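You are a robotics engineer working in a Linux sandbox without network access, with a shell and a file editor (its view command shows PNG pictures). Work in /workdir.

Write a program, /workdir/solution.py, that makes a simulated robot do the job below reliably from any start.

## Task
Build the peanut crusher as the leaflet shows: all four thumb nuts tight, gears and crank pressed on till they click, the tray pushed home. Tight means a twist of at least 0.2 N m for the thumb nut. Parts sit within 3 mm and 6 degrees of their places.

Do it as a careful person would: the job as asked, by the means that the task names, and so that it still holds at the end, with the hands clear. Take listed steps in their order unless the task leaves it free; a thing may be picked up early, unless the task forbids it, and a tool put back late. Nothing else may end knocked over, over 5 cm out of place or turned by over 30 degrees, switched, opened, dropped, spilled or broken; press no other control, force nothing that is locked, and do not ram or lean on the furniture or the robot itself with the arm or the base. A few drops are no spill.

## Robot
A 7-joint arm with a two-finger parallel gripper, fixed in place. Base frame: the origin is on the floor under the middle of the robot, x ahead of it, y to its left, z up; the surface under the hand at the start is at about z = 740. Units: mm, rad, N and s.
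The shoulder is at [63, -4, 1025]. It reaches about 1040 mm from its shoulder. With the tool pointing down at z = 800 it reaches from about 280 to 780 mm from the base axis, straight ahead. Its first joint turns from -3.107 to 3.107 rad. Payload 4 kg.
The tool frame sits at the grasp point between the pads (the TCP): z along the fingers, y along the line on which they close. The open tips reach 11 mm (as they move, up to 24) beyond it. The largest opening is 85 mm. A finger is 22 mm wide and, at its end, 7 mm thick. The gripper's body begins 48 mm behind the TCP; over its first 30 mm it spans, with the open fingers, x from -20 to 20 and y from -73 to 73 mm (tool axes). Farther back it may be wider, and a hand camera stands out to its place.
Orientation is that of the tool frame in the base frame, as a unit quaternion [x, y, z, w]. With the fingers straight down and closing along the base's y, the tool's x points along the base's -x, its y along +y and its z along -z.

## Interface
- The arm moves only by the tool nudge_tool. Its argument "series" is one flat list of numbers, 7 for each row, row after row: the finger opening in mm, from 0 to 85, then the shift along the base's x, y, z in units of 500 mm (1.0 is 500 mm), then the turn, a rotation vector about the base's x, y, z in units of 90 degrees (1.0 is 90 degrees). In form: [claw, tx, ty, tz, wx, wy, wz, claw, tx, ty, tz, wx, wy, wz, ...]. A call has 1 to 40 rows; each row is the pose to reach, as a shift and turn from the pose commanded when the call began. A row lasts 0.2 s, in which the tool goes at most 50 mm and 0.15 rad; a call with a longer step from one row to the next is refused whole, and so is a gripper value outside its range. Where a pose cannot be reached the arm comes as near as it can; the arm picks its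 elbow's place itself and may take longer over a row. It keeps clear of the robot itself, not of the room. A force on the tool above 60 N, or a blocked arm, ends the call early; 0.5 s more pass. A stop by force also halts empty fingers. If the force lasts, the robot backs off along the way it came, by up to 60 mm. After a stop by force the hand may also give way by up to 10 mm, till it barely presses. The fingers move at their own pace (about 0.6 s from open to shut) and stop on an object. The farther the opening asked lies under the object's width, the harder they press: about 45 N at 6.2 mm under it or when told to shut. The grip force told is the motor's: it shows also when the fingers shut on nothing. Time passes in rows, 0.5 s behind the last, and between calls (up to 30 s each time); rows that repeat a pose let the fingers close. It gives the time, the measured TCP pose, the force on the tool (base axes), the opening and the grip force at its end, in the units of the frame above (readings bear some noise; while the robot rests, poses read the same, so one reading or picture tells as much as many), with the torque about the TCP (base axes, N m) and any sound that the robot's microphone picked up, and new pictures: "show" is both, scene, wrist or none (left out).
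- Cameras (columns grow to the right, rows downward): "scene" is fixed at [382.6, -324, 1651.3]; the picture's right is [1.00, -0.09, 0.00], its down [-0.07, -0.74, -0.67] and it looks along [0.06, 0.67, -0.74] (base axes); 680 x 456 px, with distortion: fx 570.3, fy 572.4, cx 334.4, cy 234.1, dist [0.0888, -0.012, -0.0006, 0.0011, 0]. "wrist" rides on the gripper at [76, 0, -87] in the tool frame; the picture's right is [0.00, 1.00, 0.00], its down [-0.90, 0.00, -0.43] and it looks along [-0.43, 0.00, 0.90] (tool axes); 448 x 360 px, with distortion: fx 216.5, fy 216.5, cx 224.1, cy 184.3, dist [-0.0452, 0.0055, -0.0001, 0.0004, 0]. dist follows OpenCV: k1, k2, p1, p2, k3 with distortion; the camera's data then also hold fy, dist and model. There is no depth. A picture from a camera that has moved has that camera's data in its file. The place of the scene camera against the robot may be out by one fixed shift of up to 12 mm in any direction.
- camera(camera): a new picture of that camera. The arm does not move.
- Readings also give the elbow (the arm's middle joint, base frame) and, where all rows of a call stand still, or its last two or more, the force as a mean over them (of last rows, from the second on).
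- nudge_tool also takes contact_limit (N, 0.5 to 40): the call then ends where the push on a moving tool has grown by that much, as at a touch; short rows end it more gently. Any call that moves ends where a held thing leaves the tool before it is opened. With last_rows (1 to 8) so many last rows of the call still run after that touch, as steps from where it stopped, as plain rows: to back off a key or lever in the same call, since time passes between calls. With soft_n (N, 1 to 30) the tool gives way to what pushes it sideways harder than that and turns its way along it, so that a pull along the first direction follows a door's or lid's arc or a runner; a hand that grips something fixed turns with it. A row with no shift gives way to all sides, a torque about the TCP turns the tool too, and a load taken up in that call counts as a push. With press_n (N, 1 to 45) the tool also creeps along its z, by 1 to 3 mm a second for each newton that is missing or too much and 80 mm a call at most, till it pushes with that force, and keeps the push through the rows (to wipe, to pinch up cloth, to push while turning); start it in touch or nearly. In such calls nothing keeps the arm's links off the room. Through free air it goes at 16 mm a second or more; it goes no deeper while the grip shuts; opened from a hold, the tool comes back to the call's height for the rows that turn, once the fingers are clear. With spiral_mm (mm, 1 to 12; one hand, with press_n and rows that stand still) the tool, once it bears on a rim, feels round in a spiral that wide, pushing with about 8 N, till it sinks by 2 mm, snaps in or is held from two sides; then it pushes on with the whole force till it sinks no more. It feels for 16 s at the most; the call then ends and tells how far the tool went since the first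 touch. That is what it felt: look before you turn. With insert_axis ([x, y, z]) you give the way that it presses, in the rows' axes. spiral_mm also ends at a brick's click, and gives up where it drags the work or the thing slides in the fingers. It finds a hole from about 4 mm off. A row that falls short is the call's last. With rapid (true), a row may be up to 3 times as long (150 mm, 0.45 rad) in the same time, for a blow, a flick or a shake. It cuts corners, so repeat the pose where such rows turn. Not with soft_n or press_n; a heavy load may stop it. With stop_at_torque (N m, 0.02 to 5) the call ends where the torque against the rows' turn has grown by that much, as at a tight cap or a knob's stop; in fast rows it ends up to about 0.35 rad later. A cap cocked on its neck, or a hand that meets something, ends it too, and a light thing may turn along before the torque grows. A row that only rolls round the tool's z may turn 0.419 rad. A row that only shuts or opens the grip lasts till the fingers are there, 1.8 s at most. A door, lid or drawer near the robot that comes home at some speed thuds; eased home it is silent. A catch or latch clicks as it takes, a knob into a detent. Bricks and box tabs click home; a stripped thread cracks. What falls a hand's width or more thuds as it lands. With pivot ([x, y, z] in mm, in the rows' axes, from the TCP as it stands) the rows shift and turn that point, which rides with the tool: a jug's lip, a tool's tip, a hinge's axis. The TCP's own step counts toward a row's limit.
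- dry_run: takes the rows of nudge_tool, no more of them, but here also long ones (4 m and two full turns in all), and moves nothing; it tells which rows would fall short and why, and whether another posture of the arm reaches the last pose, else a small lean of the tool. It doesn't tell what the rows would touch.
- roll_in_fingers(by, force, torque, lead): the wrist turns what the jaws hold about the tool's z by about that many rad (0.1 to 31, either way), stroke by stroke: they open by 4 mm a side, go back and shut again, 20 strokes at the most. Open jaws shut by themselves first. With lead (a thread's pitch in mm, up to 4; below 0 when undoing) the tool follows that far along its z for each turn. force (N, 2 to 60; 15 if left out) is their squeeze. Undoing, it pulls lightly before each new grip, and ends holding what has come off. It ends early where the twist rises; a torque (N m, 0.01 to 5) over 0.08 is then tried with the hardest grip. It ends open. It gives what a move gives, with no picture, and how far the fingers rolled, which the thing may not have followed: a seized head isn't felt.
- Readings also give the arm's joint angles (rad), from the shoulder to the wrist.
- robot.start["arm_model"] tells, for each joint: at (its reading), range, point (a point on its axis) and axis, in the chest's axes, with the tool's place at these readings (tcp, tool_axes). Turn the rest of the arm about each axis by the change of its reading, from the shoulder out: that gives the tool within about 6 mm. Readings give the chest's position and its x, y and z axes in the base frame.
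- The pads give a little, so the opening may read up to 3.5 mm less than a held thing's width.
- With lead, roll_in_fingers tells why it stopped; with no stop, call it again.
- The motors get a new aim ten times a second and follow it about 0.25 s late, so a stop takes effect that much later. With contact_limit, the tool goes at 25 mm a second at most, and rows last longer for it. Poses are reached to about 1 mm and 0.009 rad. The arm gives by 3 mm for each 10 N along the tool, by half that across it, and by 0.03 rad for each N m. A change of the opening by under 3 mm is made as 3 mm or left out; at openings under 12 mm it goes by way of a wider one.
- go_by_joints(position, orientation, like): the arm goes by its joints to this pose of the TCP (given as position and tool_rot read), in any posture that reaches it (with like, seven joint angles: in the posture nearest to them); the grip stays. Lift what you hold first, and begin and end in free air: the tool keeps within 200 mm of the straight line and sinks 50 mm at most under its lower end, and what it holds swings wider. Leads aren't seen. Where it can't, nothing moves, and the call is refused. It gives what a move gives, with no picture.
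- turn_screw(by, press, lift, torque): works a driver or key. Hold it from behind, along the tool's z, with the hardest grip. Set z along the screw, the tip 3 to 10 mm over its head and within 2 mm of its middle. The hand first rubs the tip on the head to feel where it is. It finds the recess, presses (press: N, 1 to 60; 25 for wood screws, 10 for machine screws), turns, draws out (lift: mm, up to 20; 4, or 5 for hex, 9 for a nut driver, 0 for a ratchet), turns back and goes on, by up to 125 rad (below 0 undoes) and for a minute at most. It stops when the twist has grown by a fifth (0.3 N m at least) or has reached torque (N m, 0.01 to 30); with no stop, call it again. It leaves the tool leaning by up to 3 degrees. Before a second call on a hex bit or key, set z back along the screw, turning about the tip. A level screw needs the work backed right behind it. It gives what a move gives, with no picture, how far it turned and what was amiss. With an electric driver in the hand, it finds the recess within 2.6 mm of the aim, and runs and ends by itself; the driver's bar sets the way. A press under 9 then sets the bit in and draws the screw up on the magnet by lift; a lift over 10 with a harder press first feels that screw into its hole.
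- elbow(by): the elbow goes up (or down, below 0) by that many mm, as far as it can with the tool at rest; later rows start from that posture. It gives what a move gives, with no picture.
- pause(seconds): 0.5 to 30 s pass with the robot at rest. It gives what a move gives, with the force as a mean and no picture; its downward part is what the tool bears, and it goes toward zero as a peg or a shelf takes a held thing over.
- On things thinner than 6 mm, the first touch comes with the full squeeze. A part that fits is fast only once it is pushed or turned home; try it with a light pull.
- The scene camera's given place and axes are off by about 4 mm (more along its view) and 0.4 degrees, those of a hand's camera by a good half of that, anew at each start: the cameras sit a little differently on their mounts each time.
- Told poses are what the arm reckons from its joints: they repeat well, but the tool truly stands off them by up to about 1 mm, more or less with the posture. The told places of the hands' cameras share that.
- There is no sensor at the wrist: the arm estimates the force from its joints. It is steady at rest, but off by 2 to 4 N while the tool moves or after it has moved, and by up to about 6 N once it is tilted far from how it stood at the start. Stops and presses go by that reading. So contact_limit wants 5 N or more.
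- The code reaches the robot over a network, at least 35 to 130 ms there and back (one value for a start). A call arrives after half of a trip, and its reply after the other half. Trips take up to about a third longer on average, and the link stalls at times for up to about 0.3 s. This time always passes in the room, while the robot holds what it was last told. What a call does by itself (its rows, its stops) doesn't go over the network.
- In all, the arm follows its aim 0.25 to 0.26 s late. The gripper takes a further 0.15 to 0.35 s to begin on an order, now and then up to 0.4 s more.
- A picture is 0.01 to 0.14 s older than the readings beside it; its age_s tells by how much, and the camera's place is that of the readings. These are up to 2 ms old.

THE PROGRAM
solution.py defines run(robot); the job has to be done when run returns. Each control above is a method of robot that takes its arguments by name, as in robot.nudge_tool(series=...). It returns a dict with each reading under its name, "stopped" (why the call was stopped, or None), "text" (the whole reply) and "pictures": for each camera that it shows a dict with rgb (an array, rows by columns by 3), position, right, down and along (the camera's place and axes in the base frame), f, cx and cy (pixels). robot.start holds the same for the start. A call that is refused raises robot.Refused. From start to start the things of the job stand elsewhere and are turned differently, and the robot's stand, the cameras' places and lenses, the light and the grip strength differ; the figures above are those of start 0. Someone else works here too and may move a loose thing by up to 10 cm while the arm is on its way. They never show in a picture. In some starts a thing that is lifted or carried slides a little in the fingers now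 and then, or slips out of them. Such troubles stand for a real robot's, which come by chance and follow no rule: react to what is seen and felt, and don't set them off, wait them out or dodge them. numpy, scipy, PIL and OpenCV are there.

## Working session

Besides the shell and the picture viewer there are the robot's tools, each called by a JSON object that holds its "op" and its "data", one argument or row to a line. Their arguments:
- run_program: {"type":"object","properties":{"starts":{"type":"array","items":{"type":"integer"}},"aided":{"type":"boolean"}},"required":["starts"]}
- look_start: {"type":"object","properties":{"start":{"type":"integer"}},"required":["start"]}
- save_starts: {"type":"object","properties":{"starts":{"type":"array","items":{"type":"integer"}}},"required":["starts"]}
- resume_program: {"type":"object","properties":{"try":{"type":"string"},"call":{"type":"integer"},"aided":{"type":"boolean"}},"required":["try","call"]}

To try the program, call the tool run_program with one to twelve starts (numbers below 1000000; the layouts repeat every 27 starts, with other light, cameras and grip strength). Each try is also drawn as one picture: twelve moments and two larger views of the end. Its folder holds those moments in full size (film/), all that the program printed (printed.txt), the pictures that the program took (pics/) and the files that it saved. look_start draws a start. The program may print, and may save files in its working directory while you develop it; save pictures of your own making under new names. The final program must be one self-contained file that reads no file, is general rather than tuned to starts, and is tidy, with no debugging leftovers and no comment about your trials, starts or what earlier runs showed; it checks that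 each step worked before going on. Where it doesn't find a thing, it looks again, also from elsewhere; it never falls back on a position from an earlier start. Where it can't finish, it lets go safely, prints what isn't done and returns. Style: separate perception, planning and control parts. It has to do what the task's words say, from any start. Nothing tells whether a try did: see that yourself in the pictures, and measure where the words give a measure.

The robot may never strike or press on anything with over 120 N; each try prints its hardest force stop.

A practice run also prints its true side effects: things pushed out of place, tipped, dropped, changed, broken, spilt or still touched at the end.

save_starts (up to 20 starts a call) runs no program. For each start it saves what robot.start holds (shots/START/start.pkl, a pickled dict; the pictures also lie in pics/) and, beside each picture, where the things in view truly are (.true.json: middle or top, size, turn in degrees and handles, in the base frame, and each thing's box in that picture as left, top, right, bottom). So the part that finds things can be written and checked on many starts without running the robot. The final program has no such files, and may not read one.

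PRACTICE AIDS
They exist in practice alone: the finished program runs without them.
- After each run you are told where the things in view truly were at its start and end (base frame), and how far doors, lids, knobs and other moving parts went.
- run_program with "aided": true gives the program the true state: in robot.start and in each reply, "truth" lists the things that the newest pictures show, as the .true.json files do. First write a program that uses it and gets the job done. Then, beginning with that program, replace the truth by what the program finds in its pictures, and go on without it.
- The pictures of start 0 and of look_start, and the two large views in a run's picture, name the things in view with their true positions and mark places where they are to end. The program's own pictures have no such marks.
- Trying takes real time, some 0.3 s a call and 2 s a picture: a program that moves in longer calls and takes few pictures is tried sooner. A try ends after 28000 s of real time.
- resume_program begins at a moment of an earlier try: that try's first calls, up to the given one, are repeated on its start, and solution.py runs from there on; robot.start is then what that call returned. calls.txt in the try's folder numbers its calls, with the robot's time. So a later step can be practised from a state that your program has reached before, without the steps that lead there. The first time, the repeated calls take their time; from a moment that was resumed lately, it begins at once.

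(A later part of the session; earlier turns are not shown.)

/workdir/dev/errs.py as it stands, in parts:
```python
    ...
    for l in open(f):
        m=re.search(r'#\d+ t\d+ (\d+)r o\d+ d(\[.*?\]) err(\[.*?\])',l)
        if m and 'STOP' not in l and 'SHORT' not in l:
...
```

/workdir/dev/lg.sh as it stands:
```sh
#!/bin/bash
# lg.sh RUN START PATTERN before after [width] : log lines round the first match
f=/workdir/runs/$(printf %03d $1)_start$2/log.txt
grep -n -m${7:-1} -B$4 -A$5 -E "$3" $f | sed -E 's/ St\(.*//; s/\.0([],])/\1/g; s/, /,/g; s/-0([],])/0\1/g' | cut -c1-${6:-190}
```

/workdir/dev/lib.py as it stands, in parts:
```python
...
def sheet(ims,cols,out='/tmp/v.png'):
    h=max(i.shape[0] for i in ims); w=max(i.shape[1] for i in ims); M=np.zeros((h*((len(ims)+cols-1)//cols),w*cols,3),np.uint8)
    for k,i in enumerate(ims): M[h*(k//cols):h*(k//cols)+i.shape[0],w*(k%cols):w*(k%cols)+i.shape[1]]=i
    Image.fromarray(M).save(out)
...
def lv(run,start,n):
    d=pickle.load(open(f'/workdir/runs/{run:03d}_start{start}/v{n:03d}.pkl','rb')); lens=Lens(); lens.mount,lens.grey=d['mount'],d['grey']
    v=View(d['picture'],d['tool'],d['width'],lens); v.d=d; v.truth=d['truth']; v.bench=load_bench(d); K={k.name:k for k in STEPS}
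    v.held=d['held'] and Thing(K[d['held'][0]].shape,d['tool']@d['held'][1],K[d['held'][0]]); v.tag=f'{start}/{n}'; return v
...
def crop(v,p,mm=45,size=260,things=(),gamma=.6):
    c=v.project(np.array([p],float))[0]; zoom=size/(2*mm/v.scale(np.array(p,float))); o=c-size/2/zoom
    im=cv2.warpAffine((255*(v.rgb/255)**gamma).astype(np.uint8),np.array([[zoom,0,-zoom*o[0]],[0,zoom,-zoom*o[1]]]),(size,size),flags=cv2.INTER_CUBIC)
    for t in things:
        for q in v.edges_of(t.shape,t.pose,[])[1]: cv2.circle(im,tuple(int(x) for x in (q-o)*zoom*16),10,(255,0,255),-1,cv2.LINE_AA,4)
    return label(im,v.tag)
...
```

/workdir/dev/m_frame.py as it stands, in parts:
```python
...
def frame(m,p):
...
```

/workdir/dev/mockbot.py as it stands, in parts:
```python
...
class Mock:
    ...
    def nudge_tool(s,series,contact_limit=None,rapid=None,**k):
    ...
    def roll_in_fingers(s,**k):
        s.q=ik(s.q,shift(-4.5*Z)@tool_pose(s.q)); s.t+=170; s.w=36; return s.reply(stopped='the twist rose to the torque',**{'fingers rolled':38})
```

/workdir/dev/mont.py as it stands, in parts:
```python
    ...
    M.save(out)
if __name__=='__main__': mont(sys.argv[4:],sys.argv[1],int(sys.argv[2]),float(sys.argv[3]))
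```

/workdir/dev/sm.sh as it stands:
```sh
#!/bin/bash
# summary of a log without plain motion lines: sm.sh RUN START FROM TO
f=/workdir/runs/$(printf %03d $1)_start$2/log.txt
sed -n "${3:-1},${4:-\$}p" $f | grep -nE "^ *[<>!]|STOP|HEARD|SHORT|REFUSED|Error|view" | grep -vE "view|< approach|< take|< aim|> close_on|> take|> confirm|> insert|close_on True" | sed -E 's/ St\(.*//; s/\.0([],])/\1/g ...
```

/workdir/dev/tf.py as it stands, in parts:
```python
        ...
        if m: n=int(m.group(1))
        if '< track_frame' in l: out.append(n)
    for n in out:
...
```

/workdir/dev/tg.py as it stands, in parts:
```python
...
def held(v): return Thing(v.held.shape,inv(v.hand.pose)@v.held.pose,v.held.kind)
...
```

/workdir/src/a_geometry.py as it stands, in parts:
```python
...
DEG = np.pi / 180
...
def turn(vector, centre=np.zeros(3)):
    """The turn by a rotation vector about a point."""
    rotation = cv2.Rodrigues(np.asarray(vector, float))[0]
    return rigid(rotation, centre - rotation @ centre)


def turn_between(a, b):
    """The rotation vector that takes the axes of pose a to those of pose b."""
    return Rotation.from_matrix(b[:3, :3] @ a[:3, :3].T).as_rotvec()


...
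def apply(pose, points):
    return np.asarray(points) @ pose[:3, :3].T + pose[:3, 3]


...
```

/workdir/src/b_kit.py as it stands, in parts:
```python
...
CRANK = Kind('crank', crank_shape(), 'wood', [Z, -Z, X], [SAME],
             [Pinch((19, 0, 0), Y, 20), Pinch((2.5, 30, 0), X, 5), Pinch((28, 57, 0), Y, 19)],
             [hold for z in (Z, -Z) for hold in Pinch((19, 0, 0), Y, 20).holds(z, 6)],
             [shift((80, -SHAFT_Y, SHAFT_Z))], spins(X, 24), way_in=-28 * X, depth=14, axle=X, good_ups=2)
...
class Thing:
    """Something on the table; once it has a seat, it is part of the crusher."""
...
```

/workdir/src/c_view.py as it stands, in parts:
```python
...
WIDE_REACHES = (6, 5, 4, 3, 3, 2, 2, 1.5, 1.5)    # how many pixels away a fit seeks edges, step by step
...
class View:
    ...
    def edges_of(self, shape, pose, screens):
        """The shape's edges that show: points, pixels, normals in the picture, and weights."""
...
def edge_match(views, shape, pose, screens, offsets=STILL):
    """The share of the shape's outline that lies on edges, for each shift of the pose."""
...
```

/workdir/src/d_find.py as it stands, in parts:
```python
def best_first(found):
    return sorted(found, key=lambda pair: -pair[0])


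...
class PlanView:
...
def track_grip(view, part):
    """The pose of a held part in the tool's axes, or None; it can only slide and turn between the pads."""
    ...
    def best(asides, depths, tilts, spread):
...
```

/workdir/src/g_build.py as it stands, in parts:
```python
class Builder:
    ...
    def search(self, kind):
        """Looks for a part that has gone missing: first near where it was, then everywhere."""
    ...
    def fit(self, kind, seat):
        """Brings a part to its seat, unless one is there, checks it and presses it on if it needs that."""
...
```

```bash
cd /workdir/dev; cat > th.py <<'EOF'
exec(open('lib.py').read())
import re
def grips(name,pat='/workdir/runs/0[23][018]_start1[2-6]*/log.txt'):
    for f in sorted(glob.glob(pat)):
        L=open(f).read().split('\n'); run,s=int(f[14:17]),int(f[23:26]); on=False
        for i,l in enumerate(L):
            if l.startswith('> '): on=l.startswith('> fit '+name)
            if on and '< track_grip' in l and '< aim' in ''.join(L[i+1:i+3]):
                yield lv(run,s,int(L[i-1].split()[-1])),L[i:i+9]
if __name__=='__main__':
  for v,L in grips(sys.argv[1]):
    h=Thing(v.held.shape,inv(v.hand.pose)@v.held.pose,v.held.kind); T=v.hand.pose
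    g=track_grip(v,h); best=[]
    for roll in np.arange(-12,13,3)*DEG:
        p=fit([v],h.shape,T@turn(X*roll,15*Z)@g,(),(3,.4,3,.1,.1,.03),T,WIDE_REACHES,pivot=apply(inv(g),15*Z)); best.append((edge_match([v],h.shape,p,())[0],inv(T)@p))
    q,p=best_first(best)[0]
    F=v.bench.frame.pose; A=(inv(F)@T)[:3,:3]
    sp=[l for l in L if 'spiral' in l]; e=F[:3,:3].T@np.array(eval(re.search(r'err(\[.*?\])',sp[0]).group(1))) if sp else None
    print(v.tag,'%.2f %.2f'%(edge_match([v],h.shape,T@g,())[0],q),'turn',turn_between(h.pose,p)/DEG,'origin moves (frame axes)',A@(p-g)[:3,3],'spiral',e,flush=True)
EOF
timeout 560 python3 th.py hopper
```

```text
128/68 0.74 0.74 turn [ 0.58  0.03 -0.  ] origin moves (frame axes) [-0.03 -0.36  0.2 ] spiral None
129/66 0.75 0.81 turn [-1.92 -0.09 -0.25] origin moves (frame axes) [0.05 1.98 1.27] spiral [-1.3  -2.03 -8.3 ]
130/75 0.70 0.76 turn [-1.49 -0.12 -0.2 ] origin moves (frame axes) [-0.11 -2.38  1.5 ] spiral None
132/70 0.71 0.79 turn [1.73 0.01 0.47] origin moves (frame axes) [-0.2   2.6   1.81] spiral None
133/76 0.74 0.74 turn [1.1  0.26 0.09] origin moves (frame axes) [-0.14 -1.21  0.83] spiral None
137/66 0.77 0.77 turn [0.52 0.21 0.34] origin moves (frame axes) [ 0.18 -0.75  0.44] spiral None
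138/79 0.72 0.77 turn [-1.45 -0.22  0.01] origin moves (frame axes) [-0.1  -1.08  0.71] spiral None
139/77 0.69 0.75 turn [-1.42 -0.13  0.02] origin moves (frame axes) [0.35 2.01 1.41] spiral None
140/62 0.73 0.82 turn [-1.79  0.34 -0.31] origin moves (frame axes) [0.04 2.03 1.31] spiral None
141/83 0.77 0.76 turn [ 0.57  0.17 -0.04] origin moves (frame axes) [-0.04 -0.75  0.49] spiral None
142/80 0.76 0.77 turn [ 1.55  0.22 -0.03] origin moves (frame axes) [ 0.06 -1.06  0.72] spiral None
143/71 0.77 0.79 turn [ 1.18 -0.19  0.  ] origin moves (frame axes) [ 0.07 -0.3   0.24] spiral None
144/101 0.74 0.81 turn [ 1.88 -0.18  0.35] origin moves (frame axes) [-0.02  2.46  1.61] spiral None
145/69 0.68 0.75 turn [0.92 0.35 0.35] origin moves (frame axes) [-0.11 -1.89  0.98] spiral None
146/112 0.70 0.78 turn [-1.57 -0.31 -0.33] origin moves (frame axes) [0.64 1.81 1.42] spiral None
147/66 0.74 0.79 turn [ 1.56 -0.11  0.17] origin moves (frame axes) [ 0.11 -2.23  1.41] spiral None
148/71 0.73 0.73 turn [-0.23  0.2   0.21] origin moves (frame axes) [-0.07  0.14  0.07] spiral None
149/82 0.76 0.79 turn [ 1.32 -0.41 -0.17] origin moves (frame axes) [ 0.1  -1.28  0.78] spiral None
150/66 0.77 0.81 turn [ 1.26 -0.01  0.08] origin moves (frame axes) [ 0.08 -0.74  0.51] spiral None
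151/88 0.72 0.77 turn [-1.23 -0.1   0.09] origin moves (frame axes) [0.26 1.62 1.11] spiral None
152/73 0.72 0.72 turn [ 0.22  0.15 -0.18] origin moves (frame axes) [-0.   -0.03  0.06] spiral [-0.01 -3.75 -2.2 ]
152/76 0.71 0.72 turn [ 0.06  0.47 -0.21] origin moves (frame axes) [-0.26  0.03 -0.18] spiral None
153/78 0.77 0.82 turn [ 1.35 -0.2   0.02] origin moves (frame axes) [ 0.06 -1.26  0.79] spiral None
154/65 0.76 0.84 turn [-2.03  0.08 -0.15] origin moves (frame axes) [0.07 1.63 1.08] spiral None
155/75 0.75 0.75 turn [-0.31  0.12 -0.09] origin moves (frame axes) [-0.03  0.64 -0.33] spiral None
156/66 0.53 0.62 turn [-7.   -0.21 -0.99] origin moves (frame axes) [ -0.71   9.99 -10.3 ] spiral [  1.98  29.2  -38.21]
157/70 0.76 0.81 turn [ 1.46 -0.16 -0.12] origin moves (frame axes) [-0.08 -1.29  1.07] spiral None
159/65 0.79 0.79 turn [-0.31 -0.09  0.31] origin moves (frame axes) [ 0.04  0.24 -0.12] spiral None
160/67 0.76 0.81 turn [ 1.61 -0.16 -0.01] origin moves (frame axes) [ 0.01 -1.58  1.01] spiral None
```

```bash
cd /workdir/dev; cat > tl.py <<'EOF'
exec(open('lib.py').read())
import re,collections
R=collections.defaultdict(list)
for f in sorted(glob.glob('/workdir/runs/031_start*/log.txt')):
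    L=open(f).read().split('\n'); run,s=int(f[14:17]),int(f[23:26]); step=''
    for i,l in enumerate(L):
        if l.startswith('> '): step=l.split('[')[0][2:]
        if '< track_frame' in l:
            n=next(int(x.split()[-1]) for x in L[i::-1] if x.strip().startswith('view')); v=lv(run,s,n)
            ln=v.edges_of(v.bench.crusher,v.bench.frame.pose,[v.held] if v.held else [])[3].sum(); q=re.search(r' q (\S+)',l)
            R[step,bool(v.held)].append((ln,float(q.group(1)) if q else 0))
for k,r in R.items():
    r=np.array(r); print(k,len(r),np.percentile(r[:,0],[0,20,50,100]).round(),np.percentile(r[:,1],[0,20,50,100]))
EOF
timeout 560 python3 tl.py
```

```text
('arrange', False) 20 [1883. 1995. 2039. 2338.] [0.67 0.69 0.71 0.79]
('fit bearing block ', True) 48 [1785. 1825. 2040. 2782.] [0.68 0.73 0.74 0.79]
('fit bearing block ', False) 48 [2056. 2125. 2356. 3083.] [0.68 0.72 0.74 0.8 ]
('fit short black roller ', True) 12 [1645. 1656. 1673. 1775.] [0.68 0.7  0.72 0.76]
('fit short black roller ', False) 12 [2578. 2600. 2620. 2680.] [0.63 0.65 0.69 0.74]
('fit long silver roller ', True) 12 [1804. 1960. 1979. 2044.] [0.61 0.63 0.63 0.69]
('fit long silver roller ', False) 12 [2824. 2888. 2900. 2961.] [0.63 0.63 0.65 0.7 ]
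('fit clamp bar ', True) 24 [1839. 2034. 2115. 2283.] [0.66 0.68 0.7  0.76]
('fit clamp bar ', False) 24 [2445. 2620. 2664. 2876.] [0.63 0.66 0.69 0.73]
('fit thumb nut ', True) 49 [1702. 1899. 2199. 2774.] [0.63 0.67 0.71 0.77]
('fit thumb nut ', False) 48 [1987. 2217. 2478. 2890.] [0.62 0.67 0.69 0.74]
('fit small white gear ', True) 13 [1629. 1760. 1795. 2109.] [0.7  0.71 0.74 0.78]
('fit small white gear ', False) 36 [1628. 1805. 1821. 2082.] [0.68 0.7  0.73 0.77]
('fit large blue gear ', True) 12 [1113. 1137. 1208. 1751.] [0.66 0.68 0.7  0.74]
('fit large blue gear ', False) 38 [1205. 1221. 1328. 1675.] [0.67 0.69 0.71 0.75]
('fit crank ', True) 13 [ 360.  377. 1126. 1170.] [0.   0.42 0.5  0.57]
('fit crank ', False) 14 [1156. 1282. 1481. 1610.] [0.6  0.62 0.65 0.69]
('fit hopper ', True) 12 [ 549. 1189. 1209. 1428.] [0.53 0.62 0.64 0.69]
('fit hopper ', False) 11 [ 597.  861.  959. 1183.] [0.   0.56 0.59 0.64]
('fit catch tray ', True) 10 [0. 0. 0. 0.] [0. 0. 0. 0.]
('fit catch tray ', False) 10 [896. 900. 910. 914.] [0.56 0.6  0.62 0.68]
```

```bash
cd /workdir/dev; sed -n '634,$p' ../runs/031_start158/log.txt | grep -A5 "> close_on" | grep -E "contact|4r o[0-9] |4r o1[0-9] |close_on crank" | sed -E 's/ q\[[^]]*\]//; s/, /,/g; s/STOP.*/STOP/; s/ o[0-9]+ c.*//' | cut -c1-170 | sed -E 's/q\[.*//' | head -30; ./sm.sh 31 158 900 '$' 175 | head -40
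python3 - <<'EOF'
exec(open('lib.py').read())
ims=[]
for n in (69,70,71,75,76):
    v=lv(31,158,n); w=lv(31,158,n+1 if n not in(69,) else n+2); T=[t for t in w.bench.things if t.kind is CRANK] 
    ims.append(crop(v,(607,150,755),70,420,[t for t in v.bench.things if t.kind is CRANK]))
print(v.truth and [t for t in v.truth if t['name']=='crank'])
sheet(ims,3)
EOF
```

```text
  > close_on crank@[591.1,147.5,761.0,-57.8,14.9,0.9] St([603.1,127.8,773.8,-57.8,14.9,-179.1]
   #376 t1393 5r o38 d[-3.8,6.8,-28.9] err[-0.6,-0.0,-0.6] {'contact_limit': 10} p[602.5,127.8,773.2] F[0.2,-2.0,2.0] w37.6
   #377 t1395 4r o13 d[0.0,0.0,0.0] err[0.4,-0.4,1.0]  p[603.4,127.4,774.7] F[0.4,-1.4,2.4] w12.8
   > close_on crank@[589.2,147.7,759.5,-57.2,14.4,1.6] St([600.7,129.0,771.3,-57.1,17.2,-178.4]
    #405 t1479 5r o38 d[-4.1,7.8,-28.7] err[0.1,0.9,-0.3] {'contact_limit': 10} p[600.8,129.9,771.0] F[2.1,-2.8,-0.1] w38.4
    #406 t1481 4r o13 d[0.0,0.0,0.0] err[1.1,-0.4,2.9]  p[601.8,128.7,774.1] F[0.4,-2.7,5.0] w14.1
  > close_on crank@[588.3,147.3,761.2,-56.1,17.2,0.4] St([601.3,127.7,773.1,-56.1,17.2,-179.6]
   #435 t1564 5r o38 d[-4.7,7.5,-28.6] err[-0.0,-0.2,-0.7] {'contact_limit': 10} p[601.3,127.5,772.4] F[2.8,-0.3,0.9] w37.6
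   #436 t1565 4r o13 d[0.0,0.0,0.0] err[1.0,-0.4,1.5]  p[602.3,127.3,774.4] F[2.1,-1.8,2.9] w10.5
  > close_on crank@[587.3,145.3,764.1,-56.2,17.7,-1.2] St([600.7,125.9,775.8,-56.2,17.7,178.8]
   #464 t1644 5r o38 d[-5.6,7.2,-28.5] err[0.3,0.0,-0.0] {'contact_limit': 10} p[601.0,125.9,775.8] F[0.9,-1.2,-0.1] w38.4
   #465 t1646 4r o13 d[0.0,0.0,0.0] err[0.2,-0.1,0.1]  p[601.0,125.8,775.9] F[0.9,-1.3,0.0] w12.4
  > close_on crank@[586.3,147.3,761.9,-57.1,16.5,-0.3] St([599.1,127.6,774.1,-57.1,16.5,179.7]
   #493 t1727 5r o38 d[-4.9,7.2,-28.8] err[-0.4,-0.2,-0.3] {'contact_limit': 10} p[598.7,127.4,773.8] F[1.3,-1.0,0.8] w38.4
   #494 t1728 4r o13 d[0.0,0.0,0.0] err[-0.2,-0.3,0.2]  p[598.8,127.3,774.2] F[1.2,-1.7,1.7] w13.7
   > close_on crank@[583.4,154.0,749.8,-62.5,-0.0,-0.0] St([596.7,128.5,765.8,117.5,-50.0,-180.0]
    #518 t1810 5r o38 d[-10.6,20.3,-19.2] err[-0.0,-0.1,-0.2] {'contact_limit': 10} p[596.7,128.4,765.6] F[2.6,-2.9,0.8] w38.0
    #519 t1813 4r o13 d[0.0,0.0,0.0] err[0.1,-0.3,-0.1]  p[596.8,128.2,765.7] F[1.9,-3.1,0.6] w12.8
   > close_on crank@[580.4,159.1,749.8,-69.3,-0.0,-0.0] St([590.6,132.1,765.9,110.7,-50.0,-180.0]
    #543 t1887 5r o38 d[-8.1,21.5,-19.3] err[-0.3,-0.4,-0.5] {'contact_limit': 10} p[590.3,131.7,765.4] F[2.8,-2.8,-1.0] w37.6
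    #544 t1889 4r o13 d[0.0,0.0,0.0] err[-0.3,-0.4,-0.4]  p[590.3,131.6,765.4] F[2.5,-1.9,-1.1] w18.9
   #545 t1890 4r o13 d[0.1,0.2,30.2] err[-0.2,-0.2,-0.2]  p[590.4,131.9,795.7] F[2.3,-2.0,-1.5] w18.9
     #576 t2050 5r o21 d[4.4,2.7,-29.5] err[0.2,-0.4,-0.4] {'contact_limit': 10} p[765.7,109.7,784.4] F[0.1,0.1,-0.5] w20.8
     #577 t2052 4r o0 d[0.0,0.0,0.0] err[-0.2,-0.1,-0.1]  p[765.4,109.9,784.6] F[0.4,-0.5,-0.7] w2.7
    #578 t2053 4r o0 d[0.0,0.1,30.1] err[-0.5,-0.0,-0.2]  p[765.0,110.1,814.6] F[0.7,-0.8,-1.3] w2.7
1: > put_down
2: #546 t1892 6r o13 d[-0.2,-0.2,127.9] err[0.2,-0.1,-56.7] p[590.6,131.8,867] F[1.6,-1.8,0.3] w12.0 STOP r 3: the held thing left the tool; the commanded pose is now t
3: ! put_down Setback a part slipped out of the fingers
4: ! set_aside Setback a part slipped out of the fingers
5:! fit Setback a part slipped out of the fingers
6:> search crank
15: < find_parts [crank@[812.2,4.9,753.6,119,0,-180],crank@[730.2,106.5,750.1,-61.9,0,0]] 
20: < locate_fallen [0.38,[826.8,90,749.9,-143.5,0,0]] 
25: < locate_fallen [0.41,[740.1,99.6,753,-60.1,0,0]] 
30: < find_parts [crank@[801.9,16.8,753.5,110.3,0,180],crank@[749,102.9,753.6,-56.2,0,0],crank@[756.6,31.9,749.6,34.2,0,180]] 
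35: < locate_fallen [0.48,[821.2,95.2,753.4,-144.6,0,0]] 
36: < sight [796.5,62.6,740.6,31.9,0,0] q 0.75 moved [0.6,-0.4,0.7]  yaw 32.0 err [-0.2,1.4,0.6]
37:> fit crank [80,-18.7,101,0,0,0]
38: > set_aside crank@[821.2,95.2,753.4,-144.6,0,0]
39: < plan_shift Move(crank@[821.2,95.2,753.4,-144.6,0,0]
40: > set_aside catch tray@[796.5,62.6,740.6,31.9,0,0] arr(293,3) [crank@[821.2,95.2,753.4,-144.6,0,0]]
41: < plan_shift Move(catch tray@[796.5,62.6,740.6,31.9,0,0]
43: < plan_shift Move(catch tray@[796.5,62.6,740.6,31.9,0,0]
48: < sight [797,62.3,740.9,31.9,0,0] q 0.80 moved [0.5,-0.3,0.3]  yaw 32.0 err [0.3,1.1,0.9]
49: < plan_shift Move(catch tray@[797,62.3,740.9,31.9,0,0]
58: > put_down
62: < track_grip [-6.6,57.4,43.6,-0.1,-10.3,-179.4] q 0.66 slid [-0.59,0.21,0.27] [0.6,-0.3,0]
63: #582 t2062 8r o0 d[-0.5,0.3,-34.4] err[0.5,0.6,5.2] {'contact_limit': 6} p[380.9,542.1,784.7] F[0.8,-2.9,-0.4] w2.7 STOP r 8: touch
66: > set_aside crank@[821.2,95.2,753.4,-144.6,0,0]
67: < plan_shift Move(crank@[821.2,95.2,753.4,-144.6,0,0]
69: < plan_shift Move(crank@[821.2,95.2,753.4,-144.6,0,0]
75: < sight None 
76: ! approach Setback the crank is not where it was
77: ! take Setback the crank is not where it was
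78: ! set_aside Setback the crank is not where it was
79:! fit Setback the crank is not where it was
80:> search crank
87: < find_parts [] 
92: < find_parts [] 
103: < find_parts [crank@[424.7,473.6,749.9,62.1,0,0],crank@[466.6,478.7,749.9,146.8,0,-180]] 
108: < locate_fallen [0.41,[386.6,495.9,760.4,61.9,16.1,177.5]] 
113: < locate_fallen [0.51,[437.3,561.2,753.7,-118.8,0.1,0]] 
114: < sight [432.8,515.8,740.7,61.6,0,0] q 0.75 moved [0.4,0,0.7]  yaw 62.0 err [-0.6,0.2,0.7]
115:> fit crank [80,-18.7,101,0,0,0]
120: < sight [434.9,568,753.7,-118.2,0.1,0] q 0.57 moved [-2,7,0] 
[]
```

View /tmp/v.png

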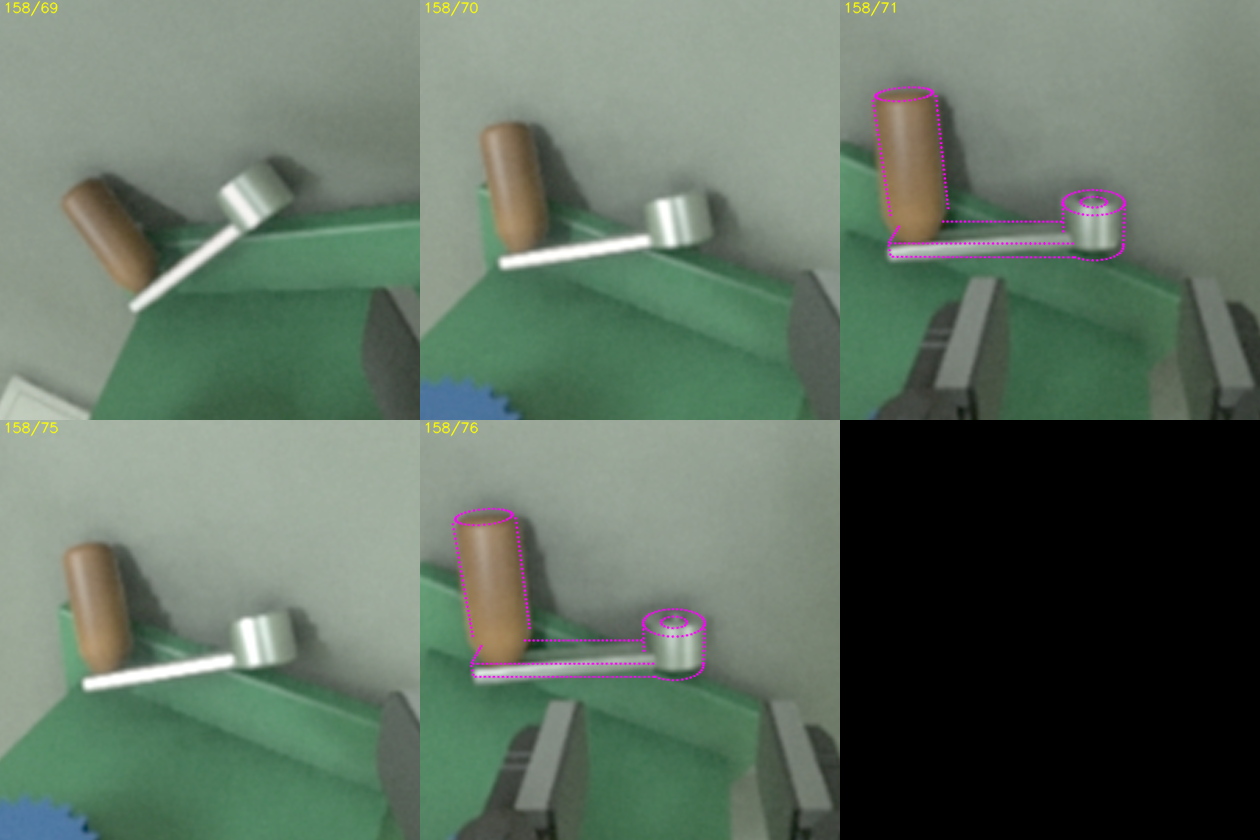

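```bash
cd /workdir/dev; python3 - <<'EOF'
import glob,re,numpy as np
for f in sorted(glob.glob('/workdir/runs/0[23]*_start*/log.txt')):
    L=open(f).read().split('\n'); frame=None
    for i,l in enumerate(L):
        m=re.search(r'< track_frame \[([-\d.]+), ([-\d.]+)',l)
        if m: frame=np.array([float(m.group(1)),float(m.group(2))])
        if 'held thing left' in l:
            p=np.array(eval(re.search(r' p(\[.*?\])',l).group(1))); t=int(re.search(r' t(\d+)',l).group(1))
            j=next((k for k in range(i,0,-1) if 'close_on True' in L[k]),None)
            if j is None: continue
            p0=np.array(eval(re.search(r' p(\[.*?\])',L[j-1]).group(1))); t0=int(re.search(r' t(\d+)',L[j-1]).group(1))
            kind=next(re.search(r'close_on (.*?)@',L[k]).group(1) for k in range(j,0,-1) if '> close_on' in L[k])
            print(f[14:26],kind,'dt',t-t0,'moved',np.round(p-p0),'to frame',None if frame is None else round(np.linalg.norm(p[:2]-frame)),'of',None if frame is None else round(np.linalg.norm(p0[:2]-frame)))
EOF
```

```text
Traceback (most recent call last):
  File "<stdin>", line 8, in <module>
AttributeError: 'NoneType' object has no attribute 'group'
```

```bash
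cd /workdir/dev; python3 - <<'EOF'
import glob,re,numpy as np
for f in sorted(glob.glob('/workdir/runs/02[5-9]_start*/log.txt')+glob.glob('/workdir/runs/03*_start*/log.txt')):
    L=open(f).read().split('\n'); frame=None
    for i,l in enumerate(L):
        m=re.search(r'< track_frame \[([-\d.]+), ([-\d.]+)',l)
        if m: frame=np.array([float(m.group(1)),float(m.group(2))])
        if 'held thing left' in l:
          try:
            p=np.array(eval(re.search(r' p(\[.*?\])',l).group(1))); t=int(re.search(r' t(\d+)',l).group(1))
            j=next((k for k in range(i,0,-1) if 'close_on True' in L[k]),None)
            if j is None: continue
            p0=np.array(eval(re.search(r' p(\[.*?\])',L[j-1]).group(1))); t0=int(re.search(r' t(\d+)',L[j-1]).group(1))
            kind=next(re.search(r'close_on (.*?)@',L[k]).group(1) for k in range(j,0,-1) if '> close_on' in L[k])
            print(f[14:26],kind,'dt',t-t0,'moved',np.round(p-p0),'to frame',None if frame is None else round(np.linalg.norm(p[:2]-frame)),'of',None if frame is None else round(np.linalg.norm(p0[:2]-frame)))
          except Exception as e: print(f,e)
EOF
```

```text
025_start119 bearing block dt 16 moved [  39. -213.   58.] to frame 477 of 647
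027_start126 thumb nut dt 4 moved [  -2. -259.   90.] to frame 220 of 478
027_start126 thumb nut dt 4 moved [ -47. -143.  126.] to frame 121 of 269
028_start129 catch tray dt 1 moved [-0.  0. 30.] to frame 286 of 287
028_start129 catch tray dt 1 moved [ 0. -0. 30.] to frame 286 of 286
028_start131 bearing block dt 4 moved [ 103. -121.   74.] to frame 207 of 363
028_start132 bearing block dt 3 moved [110.   8.  44.] to frame 461 of 541
028_start132 catch tray dt 2 moved [ -1.  -0. 104.] to frame 175 of 176
029_start135 short black roller dt 298 moved [-16. -72.   7.] to frame None of None
030_start139 thumb nut dt 2 moved [-18. -55.  32.] to frame 363 of 421
030_start139 catch tray dt 1 moved [-0. -0. 30.] to frame 233 of 233
030_start141 bearing block dt 3 moved [136.  30.  60.] to frame 392 of 490
030_start144 bearing block dt 3 moved [ 110. -121.   72.] to frame 254 of 414
030_start144 catch tray dt 3 moved [ -0.  -0. 124.] to frame 201 of 200
030_start146 bearing block dt 2 moved [ 0.  0. 30.] to frame 557 of 557
030_start146 clamp bar dt 3 moved [  83. -121.   64.] to frame 335 of 471
031_start149 crank dt 3 moved [-69.  84.  73.] to frame 151 of 242
031_start151 clamp bar dt 2 moved [-0. -0. 31.] to frame 363 of 363
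031_start151 thumb nut dt 3 moved [138. -75.  71.] to frame 234 of 379
031_start151 crank dt 1 moved [ 0. -0. 30.] to frame 385 of 384
031_start158 crank dt 3 moved [  0.   0. 102.] to frame 122 of 122
```

```bash
cd /workdir/dev; python3 - <<'EOF'
import glob,re,numpy as np
P=lambda k,l:np.array(eval(re.search(k+r'(\[.*?\])',l).group(1)))
rows=[]
for f in sorted(glob.glob('/workdir/runs/03*_start*/log.txt')):
    L=open(f).read().split('\n')
    for i,l in enumerate(L):
        if l.strip().startswith('> tighten'):
            c=L[i-1]; r=[x for x in L[i+1:i+8] if 'roll_in' in x]
            ang=[float(re.search(r'roll_in_fingers([-\d.]+)',x).group(1)) for x in r]
            rows.append((f[22:26],P(' err',c)[2]-3,P(' p',c)[2],(P(' F',c)-P(' F',L[i-2]))[2],np.hypot(*P(' err',c)[:2]),sum(ang),P(' p',r[-1])[2],np.hypot(*(P(' p',r[-1])-P(' p',c))[:2]),'STOP' in c))
A=np.array([r[1:] for r in rows],float); np.set_printoptions(precision=1,suppress=True)
print('short z dF side turn zend drift stop'); print(np.percentile(A,[0,5,25,50,75,95,100],axis=0))
for r in sorted(rows,key=lambda r:r[5])[:5]+sorted(rows,key=lambda r:-r[5])[:8]: print(r[0],np.array(r[1:],float))
EOF
./lg.sh 30 141 "did not take" 16 0 190 | sed -E 's/ q\[[^]]*\]//' | tail -12
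```

```text
short z dF side turn zend drift stop
[[  3.4 894.7  -3.9   0.    3.3 888.2   0.1   1. ]
 [  4.8 897.7  -2.    0.1  37.2 890.    0.1   1. ]
 [  5.3 898.1  -0.1   0.3  37.5 892.1   0.4   1. ]
 [  5.8 898.3   0.7   0.4  37.7 893.1   0.6   1. ]
 [  6.2 898.6   1.2   0.6  37.9 894.2   0.9   1. ]
 [  6.6 899.1   2.4   0.9  38.4 897.    1.3   1. ]
 [  7.9 900.    2.8   2.7  43.  902.9   3.    1. ]]
t153 [  6.3 899.1  -3.9   0.6   3.3 902.9   1.    1. ]
t141 [  6.  898.4  -1.6   1.7   5.4 898.1   3.    1. ]
t146 [  5.  895.9   1.    0.5  36.8 888.2   0.6   1. ]
t137 [  5.2 898.5  -0.1   0.2  37.2 893.5   0.3   1. ]
t139 [  6.8 898.4  -0.3   0.6  37.2 893.5   0.8   1. ]
t149 [  6.2 898.2  -3.1   0.6  43.  897.7   0.8   1. ]
t152 [  6.8 898.8  -2.    0.3  41.4 894.7   0.9   1. ]
t156 [  5.4 898.7  -2.1   0.3  40.9 895.5   1.2   1. ]
t145 [  7.9 900.   -2.2   0.   39.9 894.4   0.6   1. ]
t156 [  5.3 898.2  -0.4   0.2  38.4 891.8   1.2   1. ]
t153 [  7.4 899.1  -2.5   1.   38.4 894.1   1.    1. ]
t159 [  6.2 898.5  -0.3   0.1  38.4 892.3   0.2   1. ]
t158 [  5.4 898.    2.4   0.3  38.3 890.5   0.1   1. ]
462-   view 50
463-   < track_grip [-0.2,0.3,27.8,90,-0.3,-178.9] (0.1s) q 0.79 slid [-0.14,0.29,-0.02] [0.3,1.1,0]
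464-   < track_frame [643.9,85.6,740.6,-142.6,0,0] (0.8s) q 0.61 TRUE [643,85,805] yaw -143.0 err [0.9,0.6,1.1]
465-  < aim
466-  #256 t505 2r o17 d[0,1,-7.7] err[0.1,0.6,0.3]  p[632.3,17.7,903.7] F[0.3,-0.6,1.5] w24.8
467-  #257 t506 5r o17 d[0,-0.1,-14.1] err[0.3,-1.7,9] {'contact_limit': 6} p[632.5,15.4,898.4] F[2.7,-1,-0.1] w24.8 STOP stopped in row 3: the force on the t
468-  > tighten
469-   #258 t533 roll_in_fingers5.411 {'by': 31,'lead': 1.1,'torque': 0.3} p[630.6,17.7,898.1] F[1.1,0.2,1.5] w0.0 HEARD thud STOP the grip shut on nothing
470-   #259 t535 roll_in_fingers0.0 {'by': 31,'lead': 1.1,'torque': 0.3} p[630.6,17.7,898.1] F[1,0.2,1.2] w0.0 STOP the jaws are shut,and hold nothing
471-   #260 t537 4r o42 d[0,0,0] err[0,0,0]  p[630.6,17.7,898.1] F[1,0.4,1.5] w42.3
472-   #261 t538 5r o42 d[-1.1,0.9,70] err[0.3,0,0.1]  p[629.8,18.6,968.2] F[0.3,-0.6,0.7] w42.3
473:  ! tighten Setback the thumb nut did not take on its stud
```

```bash
cd /workdir; sed -n 243,246p runs/031_start153/calls.txt | cut -c1-160; cat > solution.py <<'EOF'
import numpy as np
def run(robot):
    def P(t,r): print(t,r['position'],r['force'],r['gripper_width'],r.get('fingers rolled'),r.get('heard'),r.get('stopped'))
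    P('start',robot.start)
    P('press',robot.nudge_tool(series=[17.4,0,0,-1.8/500,0,0,0]*3))
    for k in range(3):
        r=robot.roll_in_fingers(by=31,lead=1.1,torque=0.3); P('roll',r)
        if r.get('stopped'): break
EOF
```

```text
243 973.5 s nudge_tool
244 974.6 s nudge_tool
245 996.7 s roll_in_fingers
246 998.7 s roll_in_fingers
```

{"op": "resume_program", "data": {
  "try": "031_start153",
  "call": 244
}}

```text
start 153: the program ran to its end; ended at 1160 s after 4 calls; force stops 0; side effects: none; picture: runs/032_start153/film.png
truly, at the start (base frame, mm): crusher frame middle [483.0, -330.0, 805.0], turned -90.0 degrees; bearing block middle [500.0, 20.0, 752.0], turned 114.0 degrees; bearing block middle [358.0, -85.0, 752.0], turned 118.0 degrees; bearing block middle [652.0, 66.0, 752.0], turned -104.0 degrees; bearing block middle [341.0, -369.0, 752.0], turned -159.0 degrees; long silver roller middle [440.0, -122.0, 765.0], turned 178.0 degrees; short black roller middle [512.0, -115.0, 765.0], turned 178.0 degrees; clamp bar middle [589.0, -205.0, 751.0], turned 1.0 degrees; clamp bar middle [636.0, -259.0, 751.0], turned 178.0 degrees; hopper middle [568.0, -658.0, 780.0], turned -13.0 degrees; catch tray middle [598.0, -509.0, 760.0], turned -106.0 degrees; thumb nut middle [350.0, 42.0, 747.0], turned -15.0 degrees; thumb nut middle [604.0, -98.0, 747.0], turned -56.0 degrees; thumb nut middle [415.0, -7.0, 747.0], turned -64.0 degrees; thumb nut middle [560.0, 122.0, 747.0], turned 96.0 degrees; small white gear middle [358.0, -447.0, 746.0], turned 120.0 degrees
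truly, at the end (base frame, mm): crusher frame middle [484.0, -367.0, 805.0], turned -160.0 degrees; bearing block middle [538.0, -368.0, 840.0], turned 20.0 degrees; bearing block middle [525.0, -332.0, 840.0], turned 20.0 degrees; bearing block middle [443.0, -402.0, 840.0], turned -160.0 degrees; bearing block middle [431.0, -368.0, 840.0], turned -159.0 degrees; long silver roller middle [462.0, -356.0, 841.0], turned -69.0 degrees; short black roller middle [484.0, -388.0, 841.0], turned 110.0 degrees; clamp bar middle [437.0, -384.0, 863.0], turned 20.0 degrees; clamp bar middle [530.0, -350.0, 863.0], turned -160.0 degrees; hopper middle [568.0, -658.0, 780.0], turned -13.0 degrees; catch tray middle [598.0, -509.0, 760.0], turned -106.0 degrees; thumb nut middle [514.0, -305.0, 871.0], turned -83.0 degrees; thumb nut middle [454.0, -430.0, 871.0], turned -114.0 degrees; thumb nut middle [547.0, -395.0, 871.0], turned -122.0 degrees; thumb nut middle [420.0, -340.0, 871.0], turned -20.0 degrees; small white gear middle [358.0, -447.0, 746.0], turned 120.0 degrees
start [513.8, -304.9, 898.9] [-3.0, -0.4, -2.8] 24.8 None None stopped in row 3: the force on the tool changed by as much as was asked; the commanded pose now lies on the row's line, as far along as the tool got
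press [513.9, -305.3, 899.2] [-2.4, 0.2, 1.0] 24.8 None None None
roll [513.8, -304.4, 897.1] [-2.4, -0.9, 0.7] 37.5 15.882 None None
roll [514.1, -304.9, 894.4] [-1.3, -0.2, 0.1] 37.5 12.566 None None
roll [514.3, -304.9, 892.1] [-0.7, 0.6, 0.5] 37.5 9.634 None the twist at the wrist rose to the torque asked for
```

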